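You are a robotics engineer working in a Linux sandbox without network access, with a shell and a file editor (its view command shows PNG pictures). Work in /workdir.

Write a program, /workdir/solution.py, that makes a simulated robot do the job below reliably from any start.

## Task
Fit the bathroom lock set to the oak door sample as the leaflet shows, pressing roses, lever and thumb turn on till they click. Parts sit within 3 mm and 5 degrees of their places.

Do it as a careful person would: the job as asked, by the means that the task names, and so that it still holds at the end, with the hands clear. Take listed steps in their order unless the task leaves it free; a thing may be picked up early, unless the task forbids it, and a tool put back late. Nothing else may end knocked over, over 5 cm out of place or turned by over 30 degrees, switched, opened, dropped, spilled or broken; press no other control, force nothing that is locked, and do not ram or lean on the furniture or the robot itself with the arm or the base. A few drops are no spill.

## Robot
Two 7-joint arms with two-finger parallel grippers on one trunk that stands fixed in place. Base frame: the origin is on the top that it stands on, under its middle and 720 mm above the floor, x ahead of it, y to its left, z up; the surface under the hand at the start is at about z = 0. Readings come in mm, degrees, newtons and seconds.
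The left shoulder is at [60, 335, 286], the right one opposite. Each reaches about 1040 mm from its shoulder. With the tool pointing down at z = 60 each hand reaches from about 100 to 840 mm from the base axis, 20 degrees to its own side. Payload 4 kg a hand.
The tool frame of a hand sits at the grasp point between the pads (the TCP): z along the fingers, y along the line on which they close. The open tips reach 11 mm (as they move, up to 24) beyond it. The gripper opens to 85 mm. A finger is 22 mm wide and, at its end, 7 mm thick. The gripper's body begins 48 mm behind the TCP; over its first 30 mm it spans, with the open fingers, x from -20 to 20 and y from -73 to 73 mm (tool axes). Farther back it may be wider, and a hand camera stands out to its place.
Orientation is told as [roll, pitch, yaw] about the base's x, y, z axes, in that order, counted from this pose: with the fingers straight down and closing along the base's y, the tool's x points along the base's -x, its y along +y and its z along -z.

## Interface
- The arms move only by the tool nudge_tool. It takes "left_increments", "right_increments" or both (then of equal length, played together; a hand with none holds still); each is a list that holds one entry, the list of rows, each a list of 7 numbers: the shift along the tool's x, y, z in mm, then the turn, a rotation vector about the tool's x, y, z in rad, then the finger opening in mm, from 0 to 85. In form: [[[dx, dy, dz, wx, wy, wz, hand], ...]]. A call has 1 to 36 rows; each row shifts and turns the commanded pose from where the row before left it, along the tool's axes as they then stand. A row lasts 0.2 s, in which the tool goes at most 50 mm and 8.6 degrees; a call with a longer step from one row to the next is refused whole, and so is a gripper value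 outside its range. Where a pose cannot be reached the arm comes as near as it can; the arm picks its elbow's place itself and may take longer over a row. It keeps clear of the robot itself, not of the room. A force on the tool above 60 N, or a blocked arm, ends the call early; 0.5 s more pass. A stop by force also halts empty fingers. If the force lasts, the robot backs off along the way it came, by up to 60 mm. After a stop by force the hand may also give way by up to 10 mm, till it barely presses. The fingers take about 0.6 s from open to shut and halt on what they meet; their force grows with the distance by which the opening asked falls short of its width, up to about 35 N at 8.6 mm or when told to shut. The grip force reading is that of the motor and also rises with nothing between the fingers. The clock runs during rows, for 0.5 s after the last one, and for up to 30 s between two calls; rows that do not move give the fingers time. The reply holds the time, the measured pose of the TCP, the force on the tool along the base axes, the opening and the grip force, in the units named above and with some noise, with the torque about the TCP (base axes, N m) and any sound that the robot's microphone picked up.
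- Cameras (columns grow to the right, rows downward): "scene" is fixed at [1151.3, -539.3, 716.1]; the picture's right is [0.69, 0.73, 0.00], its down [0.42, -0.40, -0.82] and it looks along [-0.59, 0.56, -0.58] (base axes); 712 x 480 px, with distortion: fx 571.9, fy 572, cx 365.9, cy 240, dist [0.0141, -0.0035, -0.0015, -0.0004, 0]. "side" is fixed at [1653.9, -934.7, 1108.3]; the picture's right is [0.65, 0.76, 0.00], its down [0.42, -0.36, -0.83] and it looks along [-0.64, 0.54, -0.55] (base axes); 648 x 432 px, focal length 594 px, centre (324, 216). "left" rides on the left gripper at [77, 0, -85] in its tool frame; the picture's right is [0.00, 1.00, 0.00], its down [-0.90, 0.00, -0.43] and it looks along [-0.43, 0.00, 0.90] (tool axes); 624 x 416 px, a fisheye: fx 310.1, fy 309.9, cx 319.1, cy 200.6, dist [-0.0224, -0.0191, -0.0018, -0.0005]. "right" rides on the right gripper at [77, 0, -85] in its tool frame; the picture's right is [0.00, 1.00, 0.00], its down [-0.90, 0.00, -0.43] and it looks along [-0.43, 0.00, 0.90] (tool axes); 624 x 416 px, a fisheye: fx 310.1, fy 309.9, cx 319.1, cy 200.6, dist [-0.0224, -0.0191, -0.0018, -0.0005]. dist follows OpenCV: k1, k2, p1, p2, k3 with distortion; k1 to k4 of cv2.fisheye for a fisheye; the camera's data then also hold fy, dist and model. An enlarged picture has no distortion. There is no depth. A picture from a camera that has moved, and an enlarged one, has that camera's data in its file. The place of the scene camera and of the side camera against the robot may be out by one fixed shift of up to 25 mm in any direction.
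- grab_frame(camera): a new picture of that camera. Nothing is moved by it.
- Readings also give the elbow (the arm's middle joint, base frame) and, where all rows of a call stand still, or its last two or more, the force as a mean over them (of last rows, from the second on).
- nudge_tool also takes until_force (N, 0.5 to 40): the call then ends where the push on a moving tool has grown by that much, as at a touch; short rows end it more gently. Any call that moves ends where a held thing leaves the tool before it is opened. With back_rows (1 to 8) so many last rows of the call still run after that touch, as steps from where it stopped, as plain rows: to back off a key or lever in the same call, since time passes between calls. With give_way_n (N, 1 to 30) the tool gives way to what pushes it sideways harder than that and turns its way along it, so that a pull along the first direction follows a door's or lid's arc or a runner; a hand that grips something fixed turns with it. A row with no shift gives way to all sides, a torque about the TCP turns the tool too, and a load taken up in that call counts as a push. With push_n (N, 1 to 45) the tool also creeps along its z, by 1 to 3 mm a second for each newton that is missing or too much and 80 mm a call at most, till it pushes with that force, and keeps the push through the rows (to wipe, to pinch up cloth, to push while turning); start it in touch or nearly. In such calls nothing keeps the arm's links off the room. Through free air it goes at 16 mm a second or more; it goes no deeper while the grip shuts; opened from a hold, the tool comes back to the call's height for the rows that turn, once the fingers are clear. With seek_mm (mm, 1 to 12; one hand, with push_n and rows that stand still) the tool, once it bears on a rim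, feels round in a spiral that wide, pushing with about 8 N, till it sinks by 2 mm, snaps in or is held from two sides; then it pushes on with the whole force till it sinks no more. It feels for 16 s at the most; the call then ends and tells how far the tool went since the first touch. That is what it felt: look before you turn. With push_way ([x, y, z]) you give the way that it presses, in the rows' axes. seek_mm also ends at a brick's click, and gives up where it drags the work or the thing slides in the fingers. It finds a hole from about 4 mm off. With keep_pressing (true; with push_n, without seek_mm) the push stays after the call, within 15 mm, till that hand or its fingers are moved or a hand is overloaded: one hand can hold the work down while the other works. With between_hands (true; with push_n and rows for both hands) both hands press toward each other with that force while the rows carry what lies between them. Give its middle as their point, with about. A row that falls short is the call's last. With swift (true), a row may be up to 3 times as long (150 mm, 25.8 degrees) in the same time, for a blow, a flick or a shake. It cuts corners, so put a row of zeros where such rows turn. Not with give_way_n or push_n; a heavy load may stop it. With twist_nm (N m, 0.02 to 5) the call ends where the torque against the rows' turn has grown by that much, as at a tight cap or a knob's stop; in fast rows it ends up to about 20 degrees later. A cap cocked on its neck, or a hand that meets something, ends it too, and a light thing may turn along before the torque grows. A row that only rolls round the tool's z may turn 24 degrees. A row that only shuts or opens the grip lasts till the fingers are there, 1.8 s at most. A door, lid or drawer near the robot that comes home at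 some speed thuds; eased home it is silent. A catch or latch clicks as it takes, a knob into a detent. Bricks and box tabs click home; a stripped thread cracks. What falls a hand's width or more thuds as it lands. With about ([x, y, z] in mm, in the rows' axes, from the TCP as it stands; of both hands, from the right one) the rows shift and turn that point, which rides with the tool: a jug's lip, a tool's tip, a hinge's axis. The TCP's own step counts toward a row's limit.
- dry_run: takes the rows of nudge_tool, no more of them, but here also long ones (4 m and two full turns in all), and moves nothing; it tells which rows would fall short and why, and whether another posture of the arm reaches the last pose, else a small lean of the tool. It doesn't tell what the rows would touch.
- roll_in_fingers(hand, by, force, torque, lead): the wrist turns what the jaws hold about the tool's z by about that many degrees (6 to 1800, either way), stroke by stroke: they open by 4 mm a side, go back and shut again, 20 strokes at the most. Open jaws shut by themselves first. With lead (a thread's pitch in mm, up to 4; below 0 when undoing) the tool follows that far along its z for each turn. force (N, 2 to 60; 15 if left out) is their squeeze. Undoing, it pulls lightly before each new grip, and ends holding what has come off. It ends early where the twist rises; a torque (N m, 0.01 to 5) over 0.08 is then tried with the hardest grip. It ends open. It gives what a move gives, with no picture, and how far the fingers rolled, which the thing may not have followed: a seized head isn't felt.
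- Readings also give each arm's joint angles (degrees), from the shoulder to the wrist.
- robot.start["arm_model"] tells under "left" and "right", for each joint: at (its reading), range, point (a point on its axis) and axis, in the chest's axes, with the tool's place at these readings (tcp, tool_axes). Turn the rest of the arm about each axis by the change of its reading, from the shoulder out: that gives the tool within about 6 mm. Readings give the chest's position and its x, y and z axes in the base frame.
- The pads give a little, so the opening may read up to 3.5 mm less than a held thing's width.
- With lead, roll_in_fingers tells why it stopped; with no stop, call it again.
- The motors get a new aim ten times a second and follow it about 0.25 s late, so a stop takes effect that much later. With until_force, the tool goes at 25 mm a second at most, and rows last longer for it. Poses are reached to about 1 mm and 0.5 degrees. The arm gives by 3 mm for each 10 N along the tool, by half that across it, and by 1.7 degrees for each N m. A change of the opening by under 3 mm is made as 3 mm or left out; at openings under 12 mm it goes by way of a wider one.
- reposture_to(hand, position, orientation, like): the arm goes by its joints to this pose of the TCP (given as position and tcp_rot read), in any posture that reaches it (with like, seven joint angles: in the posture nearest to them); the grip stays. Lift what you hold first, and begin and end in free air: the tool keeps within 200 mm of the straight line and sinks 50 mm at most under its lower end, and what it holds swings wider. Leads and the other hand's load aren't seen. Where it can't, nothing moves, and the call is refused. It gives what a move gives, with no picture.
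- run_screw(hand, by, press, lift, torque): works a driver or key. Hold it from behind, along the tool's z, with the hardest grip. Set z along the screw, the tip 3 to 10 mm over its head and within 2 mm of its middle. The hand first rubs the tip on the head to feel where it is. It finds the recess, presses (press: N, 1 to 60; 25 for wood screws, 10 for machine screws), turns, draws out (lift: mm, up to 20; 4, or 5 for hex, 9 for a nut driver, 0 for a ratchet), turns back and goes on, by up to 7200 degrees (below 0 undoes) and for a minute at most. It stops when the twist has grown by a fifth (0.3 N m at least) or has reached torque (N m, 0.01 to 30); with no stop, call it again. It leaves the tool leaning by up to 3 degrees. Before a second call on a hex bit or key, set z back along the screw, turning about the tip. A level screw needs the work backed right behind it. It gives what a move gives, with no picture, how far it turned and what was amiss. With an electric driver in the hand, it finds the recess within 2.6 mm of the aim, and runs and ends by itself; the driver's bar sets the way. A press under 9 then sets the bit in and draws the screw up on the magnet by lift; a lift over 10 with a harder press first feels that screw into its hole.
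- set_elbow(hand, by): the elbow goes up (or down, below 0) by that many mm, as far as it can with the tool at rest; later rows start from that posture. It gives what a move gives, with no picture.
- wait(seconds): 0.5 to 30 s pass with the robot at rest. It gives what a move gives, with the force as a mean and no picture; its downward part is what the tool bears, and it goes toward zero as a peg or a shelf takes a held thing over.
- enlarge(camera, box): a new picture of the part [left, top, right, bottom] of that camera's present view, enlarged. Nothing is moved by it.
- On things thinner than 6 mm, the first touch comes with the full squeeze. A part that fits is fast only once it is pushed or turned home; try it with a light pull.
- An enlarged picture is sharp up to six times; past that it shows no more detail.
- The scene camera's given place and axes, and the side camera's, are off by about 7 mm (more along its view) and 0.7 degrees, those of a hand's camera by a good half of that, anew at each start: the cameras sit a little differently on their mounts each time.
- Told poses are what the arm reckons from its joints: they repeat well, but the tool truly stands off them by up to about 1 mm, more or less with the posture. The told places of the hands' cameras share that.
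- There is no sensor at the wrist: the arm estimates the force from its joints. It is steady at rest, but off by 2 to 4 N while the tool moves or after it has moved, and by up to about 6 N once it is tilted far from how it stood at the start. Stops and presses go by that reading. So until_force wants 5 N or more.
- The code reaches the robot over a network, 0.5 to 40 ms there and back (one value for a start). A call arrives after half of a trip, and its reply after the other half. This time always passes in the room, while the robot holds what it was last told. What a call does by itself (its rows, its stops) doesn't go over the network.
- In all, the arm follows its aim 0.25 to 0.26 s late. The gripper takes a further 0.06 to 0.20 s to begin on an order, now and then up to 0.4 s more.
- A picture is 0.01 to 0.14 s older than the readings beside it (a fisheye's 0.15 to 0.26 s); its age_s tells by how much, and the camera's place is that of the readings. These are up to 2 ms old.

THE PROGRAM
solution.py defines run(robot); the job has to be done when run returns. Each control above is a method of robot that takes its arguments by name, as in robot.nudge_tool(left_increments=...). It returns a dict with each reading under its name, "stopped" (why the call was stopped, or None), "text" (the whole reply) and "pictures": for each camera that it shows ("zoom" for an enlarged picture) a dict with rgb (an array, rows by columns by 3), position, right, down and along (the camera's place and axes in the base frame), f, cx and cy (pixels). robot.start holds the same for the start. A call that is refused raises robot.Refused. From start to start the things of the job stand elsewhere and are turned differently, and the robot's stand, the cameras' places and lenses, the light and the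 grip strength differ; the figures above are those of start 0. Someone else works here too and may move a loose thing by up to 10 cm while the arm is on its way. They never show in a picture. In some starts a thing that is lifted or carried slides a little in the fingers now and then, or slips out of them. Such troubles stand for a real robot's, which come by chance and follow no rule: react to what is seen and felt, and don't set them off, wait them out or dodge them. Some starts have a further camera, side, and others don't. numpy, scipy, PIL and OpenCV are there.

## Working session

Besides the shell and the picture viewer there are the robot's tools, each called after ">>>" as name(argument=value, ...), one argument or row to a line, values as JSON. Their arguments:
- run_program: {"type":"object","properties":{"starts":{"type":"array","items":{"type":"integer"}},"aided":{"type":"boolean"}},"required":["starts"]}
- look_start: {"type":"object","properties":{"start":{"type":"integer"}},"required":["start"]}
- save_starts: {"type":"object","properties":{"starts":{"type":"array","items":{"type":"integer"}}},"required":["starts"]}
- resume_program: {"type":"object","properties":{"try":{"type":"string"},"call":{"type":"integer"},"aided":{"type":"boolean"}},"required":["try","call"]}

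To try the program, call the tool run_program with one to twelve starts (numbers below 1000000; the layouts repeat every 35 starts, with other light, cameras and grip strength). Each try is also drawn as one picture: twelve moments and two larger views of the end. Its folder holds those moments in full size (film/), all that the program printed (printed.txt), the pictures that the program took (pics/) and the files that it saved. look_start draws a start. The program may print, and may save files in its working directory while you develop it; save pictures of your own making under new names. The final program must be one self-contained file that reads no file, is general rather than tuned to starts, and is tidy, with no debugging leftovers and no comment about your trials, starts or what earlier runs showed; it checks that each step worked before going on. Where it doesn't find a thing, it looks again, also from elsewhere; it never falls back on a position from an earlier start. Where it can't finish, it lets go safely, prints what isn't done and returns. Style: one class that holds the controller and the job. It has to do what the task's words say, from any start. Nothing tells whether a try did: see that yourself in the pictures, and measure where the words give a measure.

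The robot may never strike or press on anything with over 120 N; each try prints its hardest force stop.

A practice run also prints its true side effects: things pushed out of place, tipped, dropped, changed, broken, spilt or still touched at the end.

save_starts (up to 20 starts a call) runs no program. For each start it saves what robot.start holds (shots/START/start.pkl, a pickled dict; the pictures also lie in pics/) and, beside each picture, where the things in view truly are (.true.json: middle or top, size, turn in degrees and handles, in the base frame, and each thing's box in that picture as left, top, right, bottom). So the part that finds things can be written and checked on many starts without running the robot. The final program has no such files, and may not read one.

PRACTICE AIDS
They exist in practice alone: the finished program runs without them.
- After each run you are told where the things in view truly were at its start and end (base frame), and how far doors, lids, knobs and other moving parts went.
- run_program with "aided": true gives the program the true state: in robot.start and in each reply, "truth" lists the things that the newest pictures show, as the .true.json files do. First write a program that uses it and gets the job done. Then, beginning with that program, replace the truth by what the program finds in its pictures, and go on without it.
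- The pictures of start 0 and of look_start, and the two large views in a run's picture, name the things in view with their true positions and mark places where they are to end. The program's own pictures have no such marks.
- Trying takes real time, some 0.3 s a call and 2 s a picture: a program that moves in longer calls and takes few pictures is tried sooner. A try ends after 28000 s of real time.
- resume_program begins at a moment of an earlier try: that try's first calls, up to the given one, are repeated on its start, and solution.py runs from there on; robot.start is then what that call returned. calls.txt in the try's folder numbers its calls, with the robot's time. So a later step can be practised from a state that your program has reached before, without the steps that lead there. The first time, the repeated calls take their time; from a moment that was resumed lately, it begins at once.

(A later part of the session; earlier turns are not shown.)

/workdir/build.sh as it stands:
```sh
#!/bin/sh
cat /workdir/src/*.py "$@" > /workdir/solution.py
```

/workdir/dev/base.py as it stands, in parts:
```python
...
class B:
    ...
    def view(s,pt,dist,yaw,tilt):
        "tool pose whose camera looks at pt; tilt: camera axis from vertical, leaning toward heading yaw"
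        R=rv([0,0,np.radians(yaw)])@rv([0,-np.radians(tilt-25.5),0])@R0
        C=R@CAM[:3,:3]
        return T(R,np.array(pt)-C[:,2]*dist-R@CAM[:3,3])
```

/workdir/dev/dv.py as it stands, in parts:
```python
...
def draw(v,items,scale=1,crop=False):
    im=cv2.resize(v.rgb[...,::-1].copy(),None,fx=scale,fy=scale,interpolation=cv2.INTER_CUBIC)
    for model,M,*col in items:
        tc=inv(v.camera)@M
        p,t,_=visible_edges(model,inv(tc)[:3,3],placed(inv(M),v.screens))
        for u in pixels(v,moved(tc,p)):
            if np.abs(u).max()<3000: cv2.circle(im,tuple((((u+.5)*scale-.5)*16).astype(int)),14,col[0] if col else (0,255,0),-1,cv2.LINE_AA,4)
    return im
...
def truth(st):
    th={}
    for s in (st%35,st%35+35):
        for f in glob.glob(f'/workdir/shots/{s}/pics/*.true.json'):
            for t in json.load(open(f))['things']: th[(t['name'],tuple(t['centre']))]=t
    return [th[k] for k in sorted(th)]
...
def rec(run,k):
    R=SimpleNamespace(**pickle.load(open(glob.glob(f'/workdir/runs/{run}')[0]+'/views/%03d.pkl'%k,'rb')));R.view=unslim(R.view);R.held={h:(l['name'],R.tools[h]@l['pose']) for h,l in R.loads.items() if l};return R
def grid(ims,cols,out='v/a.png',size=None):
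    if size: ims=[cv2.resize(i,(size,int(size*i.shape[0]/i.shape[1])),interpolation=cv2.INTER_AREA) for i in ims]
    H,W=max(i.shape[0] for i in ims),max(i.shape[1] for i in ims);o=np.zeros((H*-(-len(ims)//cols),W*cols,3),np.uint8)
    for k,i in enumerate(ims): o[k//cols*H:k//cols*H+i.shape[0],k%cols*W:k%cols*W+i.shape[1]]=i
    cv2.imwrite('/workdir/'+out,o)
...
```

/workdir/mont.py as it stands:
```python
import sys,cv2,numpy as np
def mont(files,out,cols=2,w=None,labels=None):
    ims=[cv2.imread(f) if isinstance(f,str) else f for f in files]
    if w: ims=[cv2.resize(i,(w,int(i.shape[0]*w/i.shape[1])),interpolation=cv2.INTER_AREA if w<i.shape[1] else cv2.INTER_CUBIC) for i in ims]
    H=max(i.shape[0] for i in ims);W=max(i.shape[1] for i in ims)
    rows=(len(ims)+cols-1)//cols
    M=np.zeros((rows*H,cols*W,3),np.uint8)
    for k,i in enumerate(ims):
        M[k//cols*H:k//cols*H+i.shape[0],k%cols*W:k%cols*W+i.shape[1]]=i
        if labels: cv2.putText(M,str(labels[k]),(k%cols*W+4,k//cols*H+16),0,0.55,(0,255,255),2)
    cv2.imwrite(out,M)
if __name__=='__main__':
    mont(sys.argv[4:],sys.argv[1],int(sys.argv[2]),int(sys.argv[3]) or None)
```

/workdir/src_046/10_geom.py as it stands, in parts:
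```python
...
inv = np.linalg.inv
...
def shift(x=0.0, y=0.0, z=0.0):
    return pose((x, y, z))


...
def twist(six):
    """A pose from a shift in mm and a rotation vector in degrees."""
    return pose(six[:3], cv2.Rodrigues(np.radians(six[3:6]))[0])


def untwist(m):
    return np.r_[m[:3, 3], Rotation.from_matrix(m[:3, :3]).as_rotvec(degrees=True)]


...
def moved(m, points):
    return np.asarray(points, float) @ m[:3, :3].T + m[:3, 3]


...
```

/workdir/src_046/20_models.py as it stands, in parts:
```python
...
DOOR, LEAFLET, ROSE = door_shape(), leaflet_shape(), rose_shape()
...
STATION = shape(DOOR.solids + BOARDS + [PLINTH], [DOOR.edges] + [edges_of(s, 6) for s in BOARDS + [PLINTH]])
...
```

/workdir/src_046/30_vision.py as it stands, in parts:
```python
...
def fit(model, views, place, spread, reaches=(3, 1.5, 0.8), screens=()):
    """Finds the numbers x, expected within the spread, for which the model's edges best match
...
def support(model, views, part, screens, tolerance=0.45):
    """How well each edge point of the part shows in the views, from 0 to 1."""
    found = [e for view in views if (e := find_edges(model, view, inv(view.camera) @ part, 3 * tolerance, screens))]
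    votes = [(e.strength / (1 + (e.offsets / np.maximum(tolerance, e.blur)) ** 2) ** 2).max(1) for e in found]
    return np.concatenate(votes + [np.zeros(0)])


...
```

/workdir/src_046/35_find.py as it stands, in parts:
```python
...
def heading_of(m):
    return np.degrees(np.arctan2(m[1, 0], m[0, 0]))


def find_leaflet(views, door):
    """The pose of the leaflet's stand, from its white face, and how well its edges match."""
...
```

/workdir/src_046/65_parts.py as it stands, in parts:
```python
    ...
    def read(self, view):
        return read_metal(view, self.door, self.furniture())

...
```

```bash
cd /workdir && ./build.sh; grep -v 'feel\|slide_in\|REFUSED\|check_load' runs/048_start93/log.txt | cut -c1-260 | head -70; ls runs/048_start93
```

```text
  32 c18  calibrate right v1-4 0.63
  68 c32  calibrate left v5-8 0.62
 168 c84   fill_gaps  v20-24 
 195 c98  survey  v10-28 thick s[-325.   65.   46.] thin sp[-325.    0.   42.] bolt[-219.  159.   11.] first r[  13. -154.    8.] second [402. -69.  12.] latch[-74. 226.  11.] thumb t[ 17. -30.  10.] ERR ? ? ? ? ? ? ?
 195 c98 get_bearings  v0-28 door [478.8  49.8   0.7] 0.0 scene False leaflet False
 207 c106  locate latch v29-30 sc0.63  
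 207 c106  plan_pick latch  left cost 0.7 lean 3 w20 open 38 fits True
 221 c113   grip left latch  gap 20.1
 223 c114  pick latch v31-31 m0.55
 250 c129   align left latch v32-35 
 255 c132  insert left v32-35 
 275 c142  push latch  left -0.0
 275 c142 fit_part latch v29-35 
 282 c148  locate bolt v36-37 sc0.93  
 282 c148  plan_pick bolt  right cost 1.3 lean 14 w20 open 38 fits True
 299 c156   grip right bolt  gap 20.1
 301 c157  pick bolt v38-38 m0.58
 336 c172   align right bolt v39-42 
 342 c175  insert right v39-42 
 362 c185  push bolt  left -0.9
 362 c185 fit_part bolt v36-42 
 373 c192  locate thick spindle v43-44 sc0.00  
 373 c192  plan_pick thick spindle  right cost 0.5 lean 0 w8 open 26 fits True
 388 c200   grip right thick spindle  gap 8.1
 390 c201  pick thick spindle v45-45 m0.42
 413 c215   align right thick spindle v46-49 
 419 c218  insert right v46-49 
 440 c229  push latch  left -0.9
 452 c236  push thick spindle  left -0.8
 452 c236 fit_part thick spindle v43-49 
 463 c243  locate thin spindle v50-51 sc0.00  
 463 c243  plan_pick thin spindle  left cost 1.2 lean 12 w6 open 24 fits True
 473 c250   grip left thin spindle  gap 5.9
 475 c251  pick thin spindle v52-52 m0.40
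 497 c265   align left thin spindle v53-56 
 503 c268  insert left v53-56 
 522 c278  push bolt  left 0.3
 522 c278  !! push thin spindle no hand can get behind the thin spindle
 537 c286   in_seat thin spindle  shown 0.47
 537 c286  examine thin spindle v57-58  [0.5 0.5 1.9] 
 537 c286  !! push thin spindle no hand can get behind the thin spindle
 554 c294   in_seat thin spindle  shown 0.45
 554 c294  examine thin spindle v59-60  [0.6 0.9 0.8] 
 554 c294  !! push thin spindle no hand can get behind the thin spindle
 568 c301   in_seat thin spindle  shown 0.62
 568 c301  examine thin spindle v61-62  [-0.4  0.3  0.5] 
 568 c301  plan_pick thin spindle  right cost 1.3 lean 12 w6 open 24 fits True
 584 c309   grip right thin spindle  gap 5.9
 586 c310  pick thin spindle v63-63 m0.41
 604 c323   align right thin spindle v64-67 
 610 c326  insert right v64-67 
 628 c335  push bolt  left -1.1
 628 c335  !! push thin spindle no hand can get behind the thin spindle
 641 c343   in_seat thin spindle  shown 0.46
 641 c343  examine thin spindle v68-69  [-0.2  0.7  0.4] 
 641 c343  !! push thin spindle no hand can get behind the thin spindle
 656 c350   in_seat thin spindle  shown 0.45
 656 c350  examine thin spindle v70-71  [0.6 1.  0.8] 
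 656 c350  !! push thin spindle no hand can get behind the thin spindle
 671 c357   in_seat thin spindle  shown 0.59
 671 c357  examine thin spindle v72-73  [-0.4  0.2  0.5] 
 671 c357  plan_pick thin spindle  right cost 2.5 lean 12 w6 open 24 fits True
 686 c365   grip right thin spindle  gap 5.9
 688 c366  pick thin spindle v74-74 m0.41
 708 c379   align right thin spindle v75-78 
 714 c382  insert right v75-78 
 731 c391  push bolt  left -1.3
 731 c391  !! push thin spindle no hand can get behind the thin spindle
 745 c399   in_seat thin spindle  shown 0.43
 745 c399  examine thin spindle v79-80  [-0.1  0.2  0.4] 
calls.txt
film
film.png
log.txt
pics
printed.txt
solution.py
state114.pkl
state142.pkl
state157.pkl
state185.pkl
state201.pkl
state236.pkl
state251.pkl
state310.pkl
state366.pkl
state421.pkl
state98.pkl
trace.pkl
views
```

```bash
cd /workdir && export OMP_NUM_THREADS=1 OPENBLAS_NUM_THREADS=1 && cat src/35_find.py src/30_vision.py && grep -h get_bearings runs/0*_start*/log.txt | awk '{print $(NF-3),$(NF-2),$(NF-1),$NF}' | sort | uniq -c; cat > dev/t55.py <<'EOF'
exec(open('/workdir/dev/dv.py').read())
R0=rec('048_start93',0);R9=rec('048_start93',9);door=R9.door
scene=R9.view
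x,match=fit(STATION,[scene],lambda x,v: inv(v.camera@twist(x))@door,(18,18,18,.7,.7,.7),(40,25,12,6,3,2))
print(x,match)
a=draw(scene,[(STATION,door,(0,0,255))]);scene.camera=scene.camera@twist(x);b=draw(scene,[(STATION,door)])
l,m=find_leaflet([R0.view],door);print((inv(door)@l)[:3,3],heading_of(inv(door)@l),m)
grid([a,b,draw(R0.view,[(STATION,door),(LEAFLET,l)])],3,size=520)
EOF
python3 dev/t55.py
```

```text
# ---------------------------------------------------------------- finding the fixed things

def ramp(value, low, high):
    return np.clip((value - low) / (high - low), 0, 1)


def ground(xs, ys, z, step):
    x, y = np.meshgrid(np.arange(*xs, step), np.arange(*ys, step))
    return np.dstack([x, y, np.full(x.shape, float(z))])


def log_colours(view):
    """Log brightness, redness and yellowness of each pixel."""
    r, g, b = np.moveaxis(np.log(cv2.GaussianBlur(view.rgb.astype(np.float32), (0, 0), 1.0) + 8), 2, 0)
    return np.dstack([(r + g + b) / 3, r - g, g - b])


def tones(view):
    """The log colours counted from the table's, which is the commonest reddish one."""
    image = log_colours(view)
    uv = project(view, ground((100, 800), (-350, 350), 0, 8).reshape(-1, 3))
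    uv = uv[within(view, uv)]
    values = sample(image, uv[None])[0] if len(uv) > 50 else image[::5, ::5].reshape(-1, 3)
    values = values[values[:, 0] >= min(np.log(50), np.median(values[:, 0]))]
    hue = values[:, 1] - values[:, 2]
    return image - np.median(values[hue >= np.percentile(hue, 65)], 0)


def likeness(tone, middle, spread):
    return np.exp(-0.5 * (((tone - np.float32(middle)) / np.float32(spread)) ** 2).sum(-1))


def find_station(views, near=None):
    """A rough pose of the door, from its wooden top, its two boards and the table round them."""
    step, corner = 8, np.array([-400, -900])
    local = ground((-416, 417), (-416, 417), 0, step)
    surfaces = ((DOOR_TOP, (0.55, -0.07, 0.10), (0.25, 0.05, 0.06)), (10, (0.5, -0.11, 0.19), (0.28, 0.05, 0.07)),
                (0, (0.0, 0.0, 0.0), (0.3, 0.05, 0.05)))
    layers = np.zeros((3, 225, 225), np.float32)
    for view in views:
        tone = tones(view)
        for layer, (height, middle, spread) in zip(layers, surfaces):
            uv = project(view, ground((corner[0], 1400), (corner[1], 900), height, step))
            layer += sample(likeness(tone, middle, spread), uv) * within(view, uv)
    places = ground((corner[0], 1400), (corner[1], 900), 0, step)
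    if near is None:
        headings, allowed = range(0, 360, 3), norm(places - (350, 0, 0), axis=2) < 550
    else:
        headings, allowed = heading_of(near) + np.arange(-10, 11, 2), norm(places - near[:3, 3], axis=2) < 75
    best = (-np.inf, None)
    for heading in headings:
        turned = moved(turn(Z, -heading), local)
        to_door, to_boards = distance(DOOR.solids, turned + 40 * Z), distance(BOARDS, turned + 3 * Z)
        masks = to_door < 0, to_boards < 0, (0 < to_boards) & (to_boards < 40) & (to_door > 30)
        score = sum(cv2.filter2D(layer, -1, np.float32(mask / mask.sum()), borderType=cv2.BORDER_CONSTANT)
                    for layer, mask in zip(layers, masks)) * allowed
        if score.max() > best[0]:
            best = score.max(), pose(places.reshape(-1, 3)[score.argmax()]) @ turn(Z, heading)
    return best[1]


def heading_of(m):
    return np.degrees(np.arctan2(m[1, 0], m[0, 0]))


def find_leaflet(views, door):
    """The pose of the leaflet's stand, from its white face, and how well its edges match."""
    rim = LEAFLET.edges[::6, :3]
    outward = unit(rim - rim.mean(0))
    poses = np.array([door @ shift(x, y) @ turn(Z, a)
                      for x in range(200, 450, 10) for y in range(170, 320, 10) for a in range(-12, 13, 3)])
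    score = np.zeros(len(poses))
    for view in views:
        tone = tones(view)
        white = ramp(tone[..., 0], 0.3, 0.6) * ramp(-tone[..., 1], 0.12, 0.2) * ramp(-tone[..., 2], -0.08, 0.0)
        inner, outer = (project(view, carried(poses, rim + k * outward)) for k in (-9, 14))
        score += ((sample(white, inner) - sample(white, outer)) * within(view, inner) * within(view, outer)).sum(1)
    guess = poses[score.argmax()]
    return fit_pose(LEAFLET, views, guess, (15, 15, 1, 0.3, 0.3, 4), (12, 6, 3))


# ---------------------------------------------------------------- pictures

def as_view(picture, camera):
    """A picture with the pose of its camera (x right, y down, z along)."""
    lens = picture['dist'] if picture.get('model') == 'fisheye' else None
    return SimpleNamespace(rgb=picture['rgb'], camera=camera, f=float(picture['f']), lens=lens, blurs={},
                           centre=np.array([picture['cx'], picture['cy']], float), screens=[], slack=0.4)


def told_camera(picture):
    return frame(picture['position'], picture['along'], picture['down'])


def pixels(view, points):
    """Pixels of points that are given in the camera's axes."""
    if view.lens is None:
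        return view.centre + view.f * points[..., :2] / np.maximum(points[..., 2:], 1e-3)
    angle = np.minimum(np.arccos(unit(points)[..., 2:]), 1.4)
    return view.centre + view.f * unit(points[..., :2]) * angle * np.polyval([*view.lens[::-1], 1], angle ** 2)


def project(view, points):
    return pixels(view, moved(inv(view.camera), points))


def rays(view, uv):
    return np.concatenate([(uv - view.centre) / view.f, np.ones_like(uv[..., :1])], -1)


def within(view, uv, margin=2):
    return ((uv > margin) & (uv < np.array(view.rgb.shape[1::-1]) - 1 - margin)).all(-1)


def sample(image, uv):
    flat = uv.reshape(-1, uv.shape[-2], 2).astype(np.float32)
    values = cv2.remap(image, flat, None, cv2.INTER_LINEAR, borderMode=cv2.BORDER_REPLICATE)
    return values.reshape(uv.shape[:-1] + image.shape[2:])


def smoothed(view, level):
    """Brightness and two colour differences, smoothed for steps of 2 ** level pixels."""
    mix = np.array([[0.33, 0.34, 0.33], [1.2, -1.2, 0.0], [0.0, 0.9, -0.9]], np.float32)
    return cv2.GaussianBlur(cv2.transform(view.rgb.astype(np.float32), mix), (0, 0), 0.7 * 2 ** level)


def find_edges(model, view, to_camera, reach, screens=()):
    """Looks across each visible edge, reach mm to either side, for the step in the picture."""
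    screens = placed(inv(to_camera) @ inv(view.camera), [*view.screens, *screens])
    p, t, index = visible_edges(model, inv(to_camera)[:3, 3], screens)
    c = moved(to_camera, p)
    uv = pixels(view, c)
    keep = within(view, uv, 5) & (c[:, 2] > 20)
    if keep.sum() < 4:
        return None
    p, t, c, uv = p[keep], t[keep], c[keep], uv[keep]
    along = unit(pixels(view, c + 0.1 * t @ to_camera[:3, :3].T) - uv)
    across = along[:, ::-1] * [1, -1]
    span = max(reach * view.f / np.median(c[:, 2]), 2.5)
    level = int(np.clip(np.round(np.log2(span / 9)), 0, 3))
    step = 0.5 * 2 ** level
    count = int(span / step) + 3
    offsets = step * np.arange(-count, count + 1)
    grid = uv[:, None] + offsets[:, None] * across[:, None]
    if level not in view.blurs:
        view.blurs[level] = smoothed(view, level)
    middle, before, after = (sample(view.blurs[level], grid + k * 4 * step * along[:, None]) for k in (0, -1, 1))
    profile = (middle + before + after) / 3
    slope = norm(profile[:, 4:] - profile[:, :-4], axis=2)
    oblique = norm(after - before, axis=2)[:, 2:-2]
    slope = np.maximum(slope - 0.3 * oblique, 0) / (0.5 + profile[:, 2:-2, 0] / 240)
    a, b, d = slope[:, :-2], slope[:, 1:-1], slope[:, 2:]
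    peak = (b >= a) & (b > d) & (b > 3)
    at = offsets[3:-3] + step * (a - d) / (2 * np.minimum(a - 2 * b + d, -1e-6)) * peak
    strength = np.where(peak, b / (b + 14), 0)
    planes = unit(np.cross(rays(view, uv), rays(view, uv + along)))
    slide = -(planes[:, :2] * across).sum(1) * c[:, 2] / view.f
    blur = np.maximum(np.minimum(0.06 * model.edges[index[keep], 12:], 0.6), 0.9 * np.median(c[:, 2]) / view.f)
    return SimpleNamespace(points=p, planes=planes, offsets=at * slide[:, None], strength=strength, blur=blur)


def fit(model, views, place, spread, reaches=(3, 1.5, 0.8), screens=()):
    """Finds the numbers x, expected within the spread, for which the model's edges best match
    the views. place(x, view) gives the model's pose in the view's camera. Each view may also
    be off by its slack. Returns x, followed by each view's shift, and how well the edges matched (0 to 1)."""
    count = len(spread)
    prior = np.r_[spread, [v.slack for v in views for _ in 'xy']] ** -2.0
    x = np.zeros(len(prior))

    def posed(x, k):
        return shift(*x[count + 2 * k:count + 2 * k + 2]) @ place(x[:count], views[k])

    match = 0.0
    for reach in reaches:
        last = [(k, e) for k, v in enumerate(views) if (e := find_edges(model, v, posed(x, k), reach, screens))]
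        for width in reach * np.array([0.8, 0.55, 0.4, 0.3, 0.22]):
            normal, gradient, hits = np.diag(prior), prior * x, []
            for k, e in last:
                m = posed(x, k)
                rows = (e.planes[:, :, None] * np.c_[e.points, np.ones(len(e.points))][:, None]).reshape(-1, 12)
                misses = (rows @ m[:3].ravel())[:, None] + e.offsets
                soft = np.maximum(width, e.blur)
                votes = e.strength / (1 + (misses / soft) ** 2) ** 2
                best = votes.argmax(1)[:, None]
                miss, vote = (np.take_along_axis(a, best, 1)[:, 0] for a in (misses, votes))
                columns = np.r_[:count, count + 2 * k, count + 2 * k + 1]
                steps = 1e-3 * np.eye(len(x))[columns]
                jacobian = rows @ np.array([(posed(x + s, k) - m)[:3].ravel() / 1e-3 for s in steps]).T
                weighted = jacobian.T * vote / (1.5 * soft[:, 0]) ** 2
                normal[np.ix_(columns, columns)] += weighted @ jacobian
                gradient[columns] += weighted @ miss
                hits.append(vote)
            x -= np.linalg.solve(normal, gradient)
            match = float(np.concatenate(hits).mean()) if hits else 0.0
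    return x, match


def shifted(views, shifts):
    """The views with the shifts that a fit has found for them."""
    return [SimpleNamespace(**{**vars(v), 'camera': v.camera @ shift(-x, -y)}) for v, (x, y) in zip(views, shifts.reshape(-1, 2))]


def fit_pose(model, views, guess, spread=(5, 5, 5, 8, 8, 8), reaches=(3, 1.5, 0.8), screens=()):
    """The model's pose near the guess; the spread is along its own axes, about its middle."""
    middle = pose(model.middle)
    before, after = guess @ middle, inv(middle)
    x, match = fit(model, views, lambda x, v: inv(v.camera) @ before @ twist(x) @ after, spread, reaches, screens)
    return before @ twist(x) @ after, match


def support(model, views, part, screens, tolerance=0.45):
    """How well each edge point of the part shows in the views, from 0 to 1."""
    found = [e for view in views if (e := find_edges(model, view, inv(view.camera) @ part, 3 * tolerance, screens))]
    votes = [(e.strength / (1 + (e.offsets / np.maximum(tolerance, e.blur)) ** 2) ** 2).max(1) for e in found]
    return np.concatenate(votes + [np.zeros(0)])


def evidence(model, views, part, screens, tolerance=0.45):
    """By how much the part's edges show better than chance would have it."""
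    return (support(model, views, part, screens, tolerance) - 0.16 - 0.1 * tolerance).sum()
      1 scene False leaflet False
      8 scene False leaflet True
     80 scene True leaflet True
[ 6.1  18.29 25.95  0.05 -0.81  0.72 -0.13 -0.35] 0.3094503450928505
[433.12 257.26  -0.03] 3.5886647289579003 0.20528854070599353
```

View /workdir/v/a.png

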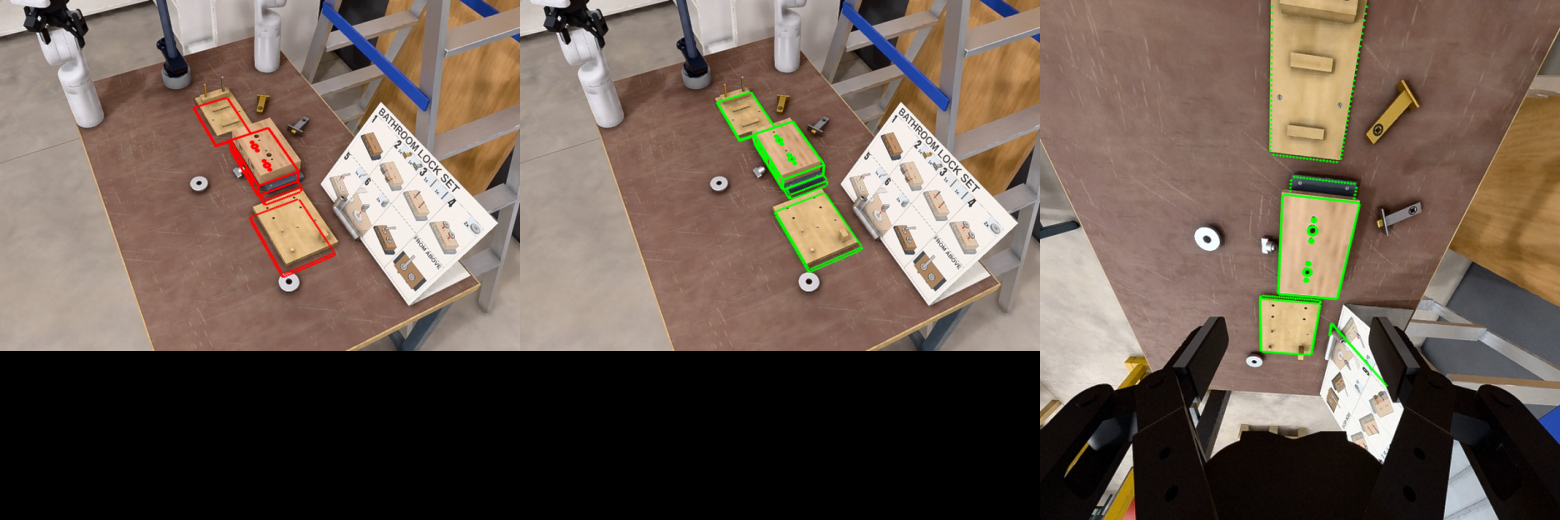

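```bash
cd /workdir && export OMP_NUM_THREADS=1 OPENBLAS_NUM_THREADS=1 && cat > dev/t56.py <<'EOF'
exec(open('/workdir/dev/dv.py').read())
out=[]
for d in sorted(glob.glob('/workdir/runs/0[34]*_start*/views/009.pkl')):
    run=d.split('/')[3];st=int(run.split('start')[1])
    R9=rec(run,9)
    if R9.view.name!='scene': continue
    R0=rec(run,0);door=R9.door;scene=R9.view
    x,match=fit(STATION,[scene],lambda x,v: inv(v.camera@twist(x))@door,(18,18,18,.7,.7,.7),(40,25,12,6,3,2))
    scene.camera=scene.camera@twist(x)
    t=[t for t in truth(st) if 'leaflet' in t['name']]
    def e(l): 
        if not t: return '   ?   '
        c=moved(l,(0,0,0));return '%4.0f %4.0f %4.1f'%(*(c[:2]-t[0]['centre'][:2]),(heading_of(l)-t[0]['yaw']+90)%180-90)
    l,m=find_leaflet([scene],door)
    print(run,'scene %.2f'%match,'| scene only',e(l),'m%.2f'%m,'| used',e(R.leaflet) if (R:=rec(run,10)).leaflet is not None else None,'| in door',(inv(door)@l)[:2,3].round(),flush=True)
EOF
python3 dev/t56.py
```

```text
030_start10 scene 0.54 | scene only    ?    m0.46 | used    ?    | in door [365. 234.]
030_start13 scene 0.52 | scene only    ?    m0.56 | used    ?    | in door [356. 254.]
030_start15 scene 0.49 | scene only    1    8  0.5 m0.41 | used    1   -2  0.4 | in door [360. 229.]
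030_start16 scene 0.31 | scene only    ?    m0.53 | used    ?    | in door [348. 261.]
030_start17 scene 0.51 | scene only    ?    m0.34 | used    ?    | in door [310. 246.]
030_start18 scene 0.47 | scene only    ?    m0.33 | used    ?    | in door [310. 252.]
030_start20 scene 0.57 | scene only    ?    m0.52 | used    ?    | in door [355. 232.]
030_start21 scene 0.53 | scene only    ?    m0.45 | used    ?    | in door [373. 263.]
030_start23 scene 0.58 | scene only    ?    m0.44 | used    ?    | in door [372. 263.]
030_start25 scene 0.48 | scene only    ?    m0.50 | used    ?    | in door [359. 257.]
031_start19 scene 0.52 | scene only    ?    m0.55 | used    ?    | in door [373. 235.]
031_start22 scene 0.36 | scene only   -6    1  0.3 m0.51 | used   -4   -0  0.3 | in door [369. 263.]
031_start24 scene 0.51 | scene only    ?    m0.48 | used    ?    | in door [356. 253.]
031_start27 scene 0.56 | scene only    ?    m0.52 | used    ?    | in door [367. 257.]
031_start28 scene 0.52 | scene only    ?    m0.52 | used    ?    | in door [360. 252.]
031_start29 scene 0.50 | scene only    ?    m0.36 | used    ?    | in door [358. 272.]
031_start30 scene 0.55 | scene only    ?    m0.59 | used    ?    | in door [352. 261.]
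031_start31 scene 0.55 | scene only    ?    m0.59 | used    ?    | in door [322. 258.]
031_start32 scene 0.51 | scene only    ?    m0.38 | used    ?    | in door [381. 251.]
032_start1 scene 0.52 | scene only    3    7 -2.8 m0.23 | used    2    8 -0.6 | in door [317. 236.]
032_start12 scene 0.54 | scene only    1   -2 -0.1 m0.58 | used   -1   -0 -0.3 | in door [350. 249.]
032_start14 scene 0.50 | scene only    2    0 -0.1 m0.51 | used   -2    0 -0.5 | in door [270. 255.]
032_start3 scene 0.53 | scene only    6   -3 -0.1 m0.52 | used   -1   -1 -0.2 | in door [355. 254.]
032_start31 scene 0.55 | scene only    ?    m0.59 | used    ?    | in door [322. 258.]
032_start33 scene 0.51 | scene only    ?    m0.52 | used    ?    | in door [371. 244.]
032_start34 scene 0.55 | scene only    ?    m0.51 | used    ?    | in door [373. 261.]
032_start5 scene 0.52 | scene only   -0    5  0.1 m0.43 | used   -0    0  0.1 | in door [371. 253.]
032_start9 scene 0.49 | scene only    ?    m0.21 | used    ?    | in door [375. 261.]
037_start35 scene 0.31 | scene only    ?    m0.48 | used    ?    | in door [370. 259.]
037_start37 scene 0.57 | scene only    2   -2 -0.2 m0.59 | used    2   -2 -0.2 | in door [359. 248.]
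037_start39 scene 0.56 | scene only    2   -2  0.3 m0.55 | used   -1    0  0.3 | in door [301. 227.]
037_start41 scene 0.46 | scene only  -40  -28  1.7 m0.26 | used   -4   -0 -0.4 | in door [285. 208.]
037_start42 scene 0.54 | scene only    9   -5  0.1 m0.48 | used   -1   -1 -0.1 | in door [379. 259.]
037_start43 scene 0.33 | scene only    ?    m0.44 | used    ?    | in door [357. 227.]
037_start45 scene 0.50 | scene only    ?    m0.52 | used    ?    | in door [365. 231.]
037_start46 scene 0.50 | scene only    6   -2 -0.2 m0.51 | used   -2    1 -0.2 | in door [341. 250.]
037_start53 scene 0.50 | scene only    ?    m0.46 | used    ?    | in door [308. 253.]
037_start56 scene 0.29 | scene only    ?    m0.38 | used    ?    | in door [345. 271.]
037_start58 scene 0.52 | scene only    ?    m0.43 | used    ?    | in door [376. 261.]
037_start60 scene 0.57 | scene only    ?    m0.55 | used    ?    | in door [355. 258.]
038_start36 scene 0.57 | scene only    1   -0 -0.3 m0.56 | used    2    0 -0.3 | in door [315. 228.]
038_start38 scene 0.55 | scene only    3    0  0.1 m0.47 | used   -3    1 -0.1 | in door [353. 256.]
038_start40 scene 0.23 | scene only   -1   24  1.7 m0.28 | used   -2   -1 -0.1 | in door [350. 254.]
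038_start44 scene 0.58 | scene only    ?    m0.40 | used    ?    | in door [370. 258.]
038_start47 scene 0.33 | scene only  -17    2 -0.3 m0.53 | used   -3   -1 -0.3 | in door [331. 254.]
038_start48 scene 0.50 | scene only    ?    m0.42 | used    ?    | in door [364. 249.]
038_start49 scene 0.49 | scene only   -5    0 -1.0 m0.40 | used   -1   -0 -0.7 | in door [262. 255.]
038_start50 scene 0.52 | scene only    1   -1  0.4 m0.57 | used   -2   -1  0.3 | in door [359. 220.]
038_start51 scene 0.51 | scene only    ?    m0.44 | used    ?    | in door [363. 262.]
038_start52 scene 0.49 | scene only    ?    m0.47 | used    ?    | in door [320. 244.]
038_start54 scene 0.54 | scene only    ?    m0.26 | used    ?    | in door [375. 240.]
038_start55 scene 0.50 | scene only    ?    m0.43 | used    ?    | in door [344. 226.]
043_start57 scene 0.52 | scene only   -1   -4  0.4 m0.54 | used   -4   -0  0.3 | in door [377. 262.]
043_start59 scene 0.47 | scene only    ?    m0.49 | used    ?    | in door [355. 251.]
043_start61 scene 0.56 | scene only    ?    m0.51 | used    ?    | in door [370. 252.]
043_start62 scene 0.56 | scene only    ?    m0.37 | used    ?    | in door [362. 269.]
043_start63 scene 0.50 | scene only    ?    m0.61 | used    ?    | in door [359. 249.]
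043_start64 scene 0.51 | scene only    ?    m0.55 | used    ?    | in door [360. 258.]
043_start65 scene 0.30 | scene only    ?    m0.44 | used    ?    | in door [323. 259.]
043_start66 scene 0.54 | scene only    ?    m0.52 | used    ?    | in door [324. 259.]
043_start67 scene 0.56 | scene only    ?    m0.54 | used    ?    | in door [384. 250.]
043_start68 scene 0.32 | scene only    ?    m0.51 | used    ?    | in door [349. 246.]
043_start69 scene 0.48 | scene only    ?    m0.48 | used    ?    | in door [371. 264.]
043_start75 scene 0.47 | scene only    0   -3  2.0 m0.31 | used    0    2  0.3 | in door [379. 253.]
048_start84 scene 0.53 | scene only    3   -1 -0.3 m0.43 | used   -3   -1 -0.4 | in door [271. 254.]
048_start93 scene 0.31 | scene only    ?    m0.40 | used None | in door [352. 273.]
```

```bash
cd /workdir && export OMP_NUM_THREADS=1 OPENBLAS_NUM_THREADS=1 && grep -n "def twist" -A6 src/10_geom.py && cat > dev/t57.py <<'EOF'
exec(open('/workdir/dev/dv.py').read())
rng=np.random.default_rng(0)
def scene_fix(scene,door):
    def fitted(start,reaches):
        x,match=fit(STATION,[scene],lambda x,v: inv(v.camera@twist(start+x))@door,(18,18,18,.7,.7,.7),reaches)
        return match,start+x[:6]
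    best=max((fitted(s,(25,12,6,3,2)) for s in rng.normal(0,(14,14,14,0,0,0),(8,6))),key=rating)
    a=best[0]
    for s in rng.normal(0,(4,4,14,.2,.2,.4),(8,6)):
        best=max(best,fitted(best[1]+s,(6,3,2)),key=rating)
    return a,best
for run in '030_start16 031_start22 037_start35 037_start41 037_start43 037_start56 038_start40 038_start47 043_start65 043_start68 043_start75 048_start93 032_start1 032_start9 038_start54 043_start63'.split():
    st=int(run.split('start')[1]);R9=rec(run,9);door=R9.door;scene=R9.view
    t0=time.time();a,(match,x)=scene_fix(scene,door);t0=time.time()-t0
    scene.camera=scene.camera@twist(x)
    ref=rec(run,10).leaflet
    l,m=find_leaflet([scene],door)
    print(run,'scene %.2f %.2f'%(a,match),x.round(1),'%.1fs'%t0,'| scene only',(inv(door)@l)[:2,3].round(),'%.1f'%heading_of(inv(door)@l),'m%.2f'%m,'| used',ref is not None and ((inv(door)@ref)[:2,3].round(),round(heading_of(inv(door)@ref),1)),flush=True)
EOF
python3 dev/t57.py; cat dev/resume.py dev/snippet.py; cat dev/t44.py | head -40; sed -n 1,60p dev/sim.py
```

```text
46:def twist(six):
47-    """A pose from a shift in mm and a rotation vector in degrees."""
48-    return pose(six[:3], cv2.Rodrigues(np.radians(six[3:6]))[0])
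49-
50-
51-def untwist(m):
52-    return np.r_[m[:3, 3], Rotation.from_matrix(m[:3, :3]).as_rotvec(degrees=True)]
030_start16 scene 0.51 0.51 [11.2  9.4  5.9 -0.7 -0.1  0.8] 1.3s | scene only [364. 260.] -0.0 m0.53 | used (array([358., 261.]), np.float64(-0.1))
031_start22 scene 0.59 0.59 [14.9  9.2 -1.4 -0.4  0.2 -0. ] 1.3s | scene only [377. 262.] -0.7 m0.51 | used (array([371., 264.]), np.float64(-0.7))
037_start35 scene 0.53 0.53 [16.8 12.8 32.8 -0.5 -0.4  0.6] 1.3s | scene only [380. 268.] -0.4 m0.35 | used (array([377., 261.]), np.float64(-0.2))
037_start41 scene 0.46 0.46 [-6.3  6.8 18.5 -0.5  0.9  0.7] 1.4s | scene only [285. 208.] -0.3 m0.26 | used (array([322., 235.]), np.float64(-2.4))
037_start43 scene 0.34 0.34 [ 12.6 -16.4  38.6  -0.6  -0.5  -0.3] 1.3s | scene only [343. 226.] -3.1 m0.43 | used (array([364., 227.]), np.float64(-3.1))
037_start56 scene 0.47 0.48 [11.4  2.1 14.2 -0.6  0.7  0.5] 1.3s | scene only [371. 262.] -0.1 m0.41 | used (array([370., 264.]), np.float64(-0.0))
038_start40 scene 0.35 0.35 [18.  18.2 14.5 -0.  -0.  -0.4] 1.1s | scene only [379. 250.] 2.5 m0.54 | used (array([375., 253.]), np.float64(2.2))
038_start47 scene 0.53 0.54 [15.7  7.1 16.4 -0.4  0.   0.8] 1.3s | scene only [348. 252.] -0.1 m0.54 | used (array([345., 251.]), np.float64(-0.1))
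043_start65 scene 0.30 0.30 [ 4.9  6.4 41.6  0.2 -0.1  0.4] 1.3s | scene only [319. 256.] 1.6 m0.47 | used (array([346., 258.]), np.float64(1.5))
043_start68 scene 0.35 0.55 [20.6 13.   1.  -0.4 -0.3  0.2] 1.3s | scene only [375. 245.] -0.3 m0.52 | used (array([364., 246.]), np.float64(-0.5))
043_start75 scene 0.47 0.48 [  1.2 -13.    3.8  -0.8  -0.1  -0.6] 1.1s | scene only [378. 255.] 4.8 m0.28 | used (array([374., 253.]), np.float64(2.3))
048_start93 scene 0.51 0.52 [11.9 14.  10.2 -0.6 -0.7  1. ] 1.3s | scene only [372. 263.] -0.6 m0.34 | used False
032_start1 scene 0.52 0.52 [-14.5   6.8  11.9  -0.5   0.3  -0.1] 1.3s | scene only [317. 236.] -6.9 m0.23 | used (array([316., 236.]), np.float64(-4.8))
032_start9 scene 0.33 0.49 [20.6 10.1 21.5  0.4  0.2  0.1] 1.3s | scene only [378. 255.] 2.6 m0.31 | used (array([373., 252.]), np.float64(4.2))
038_start54 scene 0.31 0.31 [ 8.4 -2.7 11.6 -0.5 -0.6  0.5] 1.4s | scene only [396. 238.] -3.0 m0.44 | used (array([369., 239.]), np.float64(-3.0))
043_start63 scene 0.50 0.50 [ 9.6  5.2 -6.7 -0.5  0.2  0.2] 1.4s | scene only [359. 249.] 1.0 m0.61 | used (array([357., 251.]), np.float64(0.9))


def restore(robot, path):
    d = pickle.load(open(path, 'rb')); s = Debug.__new__(Debug); s.__dict__.update(d); s.robot, s.now = robot, robot.start
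    def unslim(d):
        v = SimpleNamespace(**d); v.rgb = cv2.imdecode(d['rgb'], 1); v.blurs = {}; return v
    s.cameras = {n: unslim(v) for n, v in d['cameras'].items()}; s.depth = 0
    for k, v in dict(globals().get('NEW_FIELDS', {})).items(): s.__dict__.setdefault(k, v)
    return s
def carry_on(s):
    s.get_bearings = lambda: None
    done = list(s.fitted); real = s.fit_part
    s.fit_part = lambda n: None if n in done else real(n)
    s.save = lambda: None
    s.work()
def run(robot):
    try: exec(open('/workdir/dev/snippet.py').read(), dict(globals(), robot=robot))
    except Exception: print(traceback.format_exc()[-1500:])
s=restore(robot,'/workdir/runs/043_start69/state533.pkl')
s.aims={h:s.tool(h) for h in HANDS}
s.save=lambda:None
s.fit_part('second rose')
__name__='x';exec(open('/workdir/dev/sim.py').read())
for run,k in (('039_start47',76),('038_start47',84),('040_start47',110),('040_start47',120),('040_start47',144)):
  R=rec(run,k);s=Dry(Fake(12));s.door,s.leaflet,s.parts,s.fitted=R.door,R.leaflet,dict(R.parts),list(R.fitted);s.margin=22;name='thumb turn'
  print('part',moved(inv(s.door)@s.parts[name],shape_of(name).middle))
  for _ in range(2):
    t=time.time();p=s.plan_drag(name);h,tool,op,way=p.hand,p.tool,p.opening,(p.end-p.tool)[:3,3];print(h,op,moved(inv(s.door)@tool,24*Z),tool[:3,2],tool[:3,1],way,time.time()-t)
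exec(open('/workdir/dev/dv.py').read());exec(open('dev/fake.py').read())
import traceback
real_fit_pose,real_fit=fit_pose,fit
def fit_pose(model,views,guess,*a,**k): return guess,.5
def fit(model,views,place,spread,*a,**k):
    if len(spread)==1:
        g=place(np.zeros(1),views[0]);fit.n=getattr(fit,'n',0)+1
        return np.zeros(1),(.6 if fit.n%36==fit.pick else .1)
    return np.zeros(len(spread)),.5
def onto_lugs(views,rose): return rose@turn(Z,40),.5
class Dry(LockFitter):
    def photo(s,c,p,r): 
        s.call('wait',seconds=.5);return SimpleNamespace(screens=[],camera=s.camera_pose(c),slack=1)
    def read(s,v): return v
    def anchored(s,v,p): return v
    def face(s,h,p,d,l,**k):
        LockFitter.face(s,h,p,d,l,**k)
        if 'along' in k: LOG.append('w%.1f'%abs(unit(p-s.camera_pose(h)[:3,3])@k['along']))
    def get_bearings(s): s.margin=22
    def check_load(s,h,views=None): pass
    def locate(s,n):
        s.parts[n]=bedded(shape_of(n),s.parts[n],s.furniture()+[TABLE])
        s.close_views(moved(s.parts[n],shape_of(n).middle),60,[n])
    def holds(s,h,w): return True
    def grip(s,h,n,part,g):
        LockFitter.grip(s,h,n,part,g);s.robot.r[h+'_finger_gap']=g.width;s.now=s.robot.r;s.openings[h]=g.width
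    def press(s,h,goal,way,forces):
        if not s.loads[h] or not s.loads[h].name.endswith('rose'): s.sounds.append('snap')
    def probe(s,h,goal,near=2.):
        LockFitter.probe(s,h,goal,near);return 7. if near==9 else 0.
    def short_of(s,h,goal,way): return max(0.,LockFitter.short_of(s,h,goal,way))
    def swing(s,h,q,goal=None):
        if s.loads[h]:
            T=forward(s.chains[h],np.linspace(s.joints(h),q,11))[0];LOG.append('<%.1f>'%s.peril(h,T).max())
        LockFitter.swing(s,h,q,goal)
    def survey(s): raise Setback('survey')
    def recover(s,n):
        raise Setback('stop')
def wrap(n):
    f=getattr(Dry,n)
    def g(s,*a,**k):
        t=time.time();t0=s.now['t']
        try: r=f(s,*a,**k)
        except Setback as e: LOG.append('%s!(%s)'%(n,e));raise
        if n=='plan_pick': LOG.append('| %s:'%a[0][:7]+('NONE' if r is None else ' %s c%.1f/%.1f lean%.0f'%(r.hand[0],r.cost,getattr(r,'total',0),np.degrees(np.arccos(-r.tool[2,2]))))+' %.0fs'%(time.time()-t))
        elif n in('insert','find_lugs'): pass
        elif n!='pick': LOG.append('%s[%.0f,%.0fs]'%(n,s.now['t']-t0,time.time()-t))
        return r
    setattr(Dry,n,g)
for n in('plan_pick','pick','hand_over','find_lugs','put_down','insert','clear_away','push'): wrap(n)
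def layout(st):
    door,leaflet,P=pickle.load(open(f'dev/lay{st}.pkl','rb'));return door,leaflet,P
if __name__=='__main__':
  for st in map(int,sys.argv[1:]):
    s=Dry(Fake(st));s.door,s.leaflet,s.parts=layout(st);LOG=[];t=time.time();fit.pick=1+st*7%35;fit.n=0
    try: s.work()
    except Exception: traceback.print_exc()
    print(st,'T=%.0f cpu=%.0f'%(s.now['t'],time.time()-t),' '.join(LOG),flush=True)
```

```bash
cd /workdir && export OMP_NUM_THREADS=1 OPENBLAS_NUM_THREADS=1 && cat > dev/t57.py <<'EOF'
exec(open('/workdir/dev/dv.py').read())
rng=np.random.default_rng(0)
def camera_fix(view, door):
    def fitted(start):
        x, match = fit(STATION, [view], lambda x, v: inv(v.camera @ start @ twist(x)) @ door, (12, 12, 18, 0.7, 0.7, 0.7), (9, 6, 3, 2))
        return match, start @ twist(x)
    def promise(start):
        return support(STATION, [view], view.camera @ inv(start) @ inv(view.camera) @ door, (), 3).sum()
    starts = sorted((shift(x, y) for x, y in product(range(-54, 55, 6), repeat=2)), key=promise)
    r=[fitted(s) for s in starts[::-1][:10]]
    return max(r,key=rating),[round(a[0],2) for a in r]
for run in '030_start16 031_start22 037_start35 037_start41 037_start43 037_start56 038_start40 038_start47 043_start65 043_start68 043_start75 048_start93 032_start1 032_start9 038_start54 043_start63'.split():
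    st=int(run.split('start')[1]);R9=rec(run,9);door=R9.door;scene=R9.view
    t0=time.time();(match,F),al=camera_fix(scene,door);t0=time.time()-t0
    scene.camera=scene.camera@F
    ref=rec(run,10).leaflet
    l,m=find_leaflet([scene],door)
    print(run,'scene %.2f'%(match),al[:5],untwist(F).round(1),'%.1fs'%t0,'| scene only',(inv(door)@l)[:2,3].round(),'%.1f'%heading_of(inv(door)@l),'m%.2f'%m,'| used',ref is not None and ((inv(door)@ref)[:2,3].round()),flush=True)
EOF
python3 dev/t57.py
```

```text
030_start16 scene 0.51 [0.51, 0.51, 0.31, 0.28, 0.27] [11.2 12.9  6.4 -0.5 -0.1  0.7] 7.3s | scene only [364. 260.] -0.0 m0.53 | used [358. 261.]
031_start22 scene 0.59 [0.59, 0.59, 0.33, 0.59, 0.34] [15.7 11.1 -1.  -0.3  0.2 -0. ] 7.1s | scene only [377. 262.] -0.7 m0.51 | used [371. 264.]
037_start35 scene 0.53 [0.53, 0.53, 0.53, 0.53, 0.29] [13.2 13.9 32.7 -0.5 -0.3  0.4] 7.1s | scene only [380. 268.] -0.4 m0.34 | used [377. 261.]
037_start41 scene 0.46 [0.46, 0.46, 0.46, 0.46, 0.26] [-4.9  8.1 18.6 -0.5  0.8  0.8] 7.1s | scene only [285. 207.] -0.4 m0.27 | used [322. 235.]
037_start43 scene 0.52 [0.52, 0.52, 0.52, 0.32, 0.3] [19.6  0.  24.2 -0.6 -0.2 -0.5] 6.7s | scene only [368. 226.] -3.1 m0.45 | used [364. 227.]
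037_start56 scene 0.47 [0.47, 0.28, 0.47, 0.46, 0.31] [17.6  9.6 17.  -0.3  0.5  0.4] 7.0s | scene only [376. 260.] 0.0 m0.43 | used [370. 264.]
038_start40 scene 0.35 [0.35, 0.35, 0.27, 0.23, 0.23] [18.2 15.3 10.7 -0.1 -0.  -0.4] 6.6s | scene only [381. 249.] 2.5 m0.54 | used [375. 253.]
038_start47 scene 0.53 [0.53, 0.53, 0.53, 0.53, 0.32] [15.9  9.  16.5 -0.3  0.   0.7] 7.4s | scene only [348. 252.] -0.1 m0.54 | used [345. 251.]
043_start65 scene 0.54 [0.54, 0.54, 0.54, 0.31, 0.54] [10.5 21.  12.9 -0.4  0.4  0.3] 7.0s | scene only [357. 259.] 1.7 m0.44 | used [346. 258.]
043_start68 scene 0.55 [0.55, 0.55, 0.55, 0.35, 0.32] [19.4 14.6  1.6 -0.3 -0.2  0.1] 7.1s | scene only [375. 245.] -0.3 m0.52 | used [364. 246.]
043_start75 scene 0.46 [0.46, 0.46, 0.32, 0.46, 0.15] [-1.4 -0.3  6.8 -0.3 -0.  -0.8] 6.4s | scene only [378. 253.] 4.1 m0.31 | used [374. 253.]
048_start93 scene 0.51 [0.51, 0.29, 0.32, 0.33, 0.32] [ 4.9 21.1 12.2 -0.4 -0.5  0.7] 7.1s | scene only [374. 261.] -0.1 m0.46 | used False
032_start1 scene 0.52 [0.51, 0.51, 0.52, 0.32, 0.3] [-13.9   9.3  12.3  -0.4   0.2  -0. ] 7.1s | scene only [317. 236.] -6.9 m0.23 | used [316. 236.]
032_start9 scene 0.49 [0.49, 0.49, 0.49, 0.29, 0.49] [22.7  7.  19.9  0.3  0.1  0.2] 7.1s | scene only [378. 254.] 3.3 m0.28 | used [373. 252.]
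038_start54 scene 0.53 [0.53, 0.3, 0.3, 0.53, 0.32] [-2.2 -5.5 19.8  0.  -0.7  0.3] 7.0s | scene only [375. 238.] -2.9 m0.45 | used [369. 239.]
043_start63 scene 0.50 [0.5, 0.5, 0.5, 0.5, 0.31] [ 8.7  7.7 -6.3 -0.4  0.2  0.1] 7.0s | scene only [359. 249.] 1.0 m0.61 | used [357. 251.]
```

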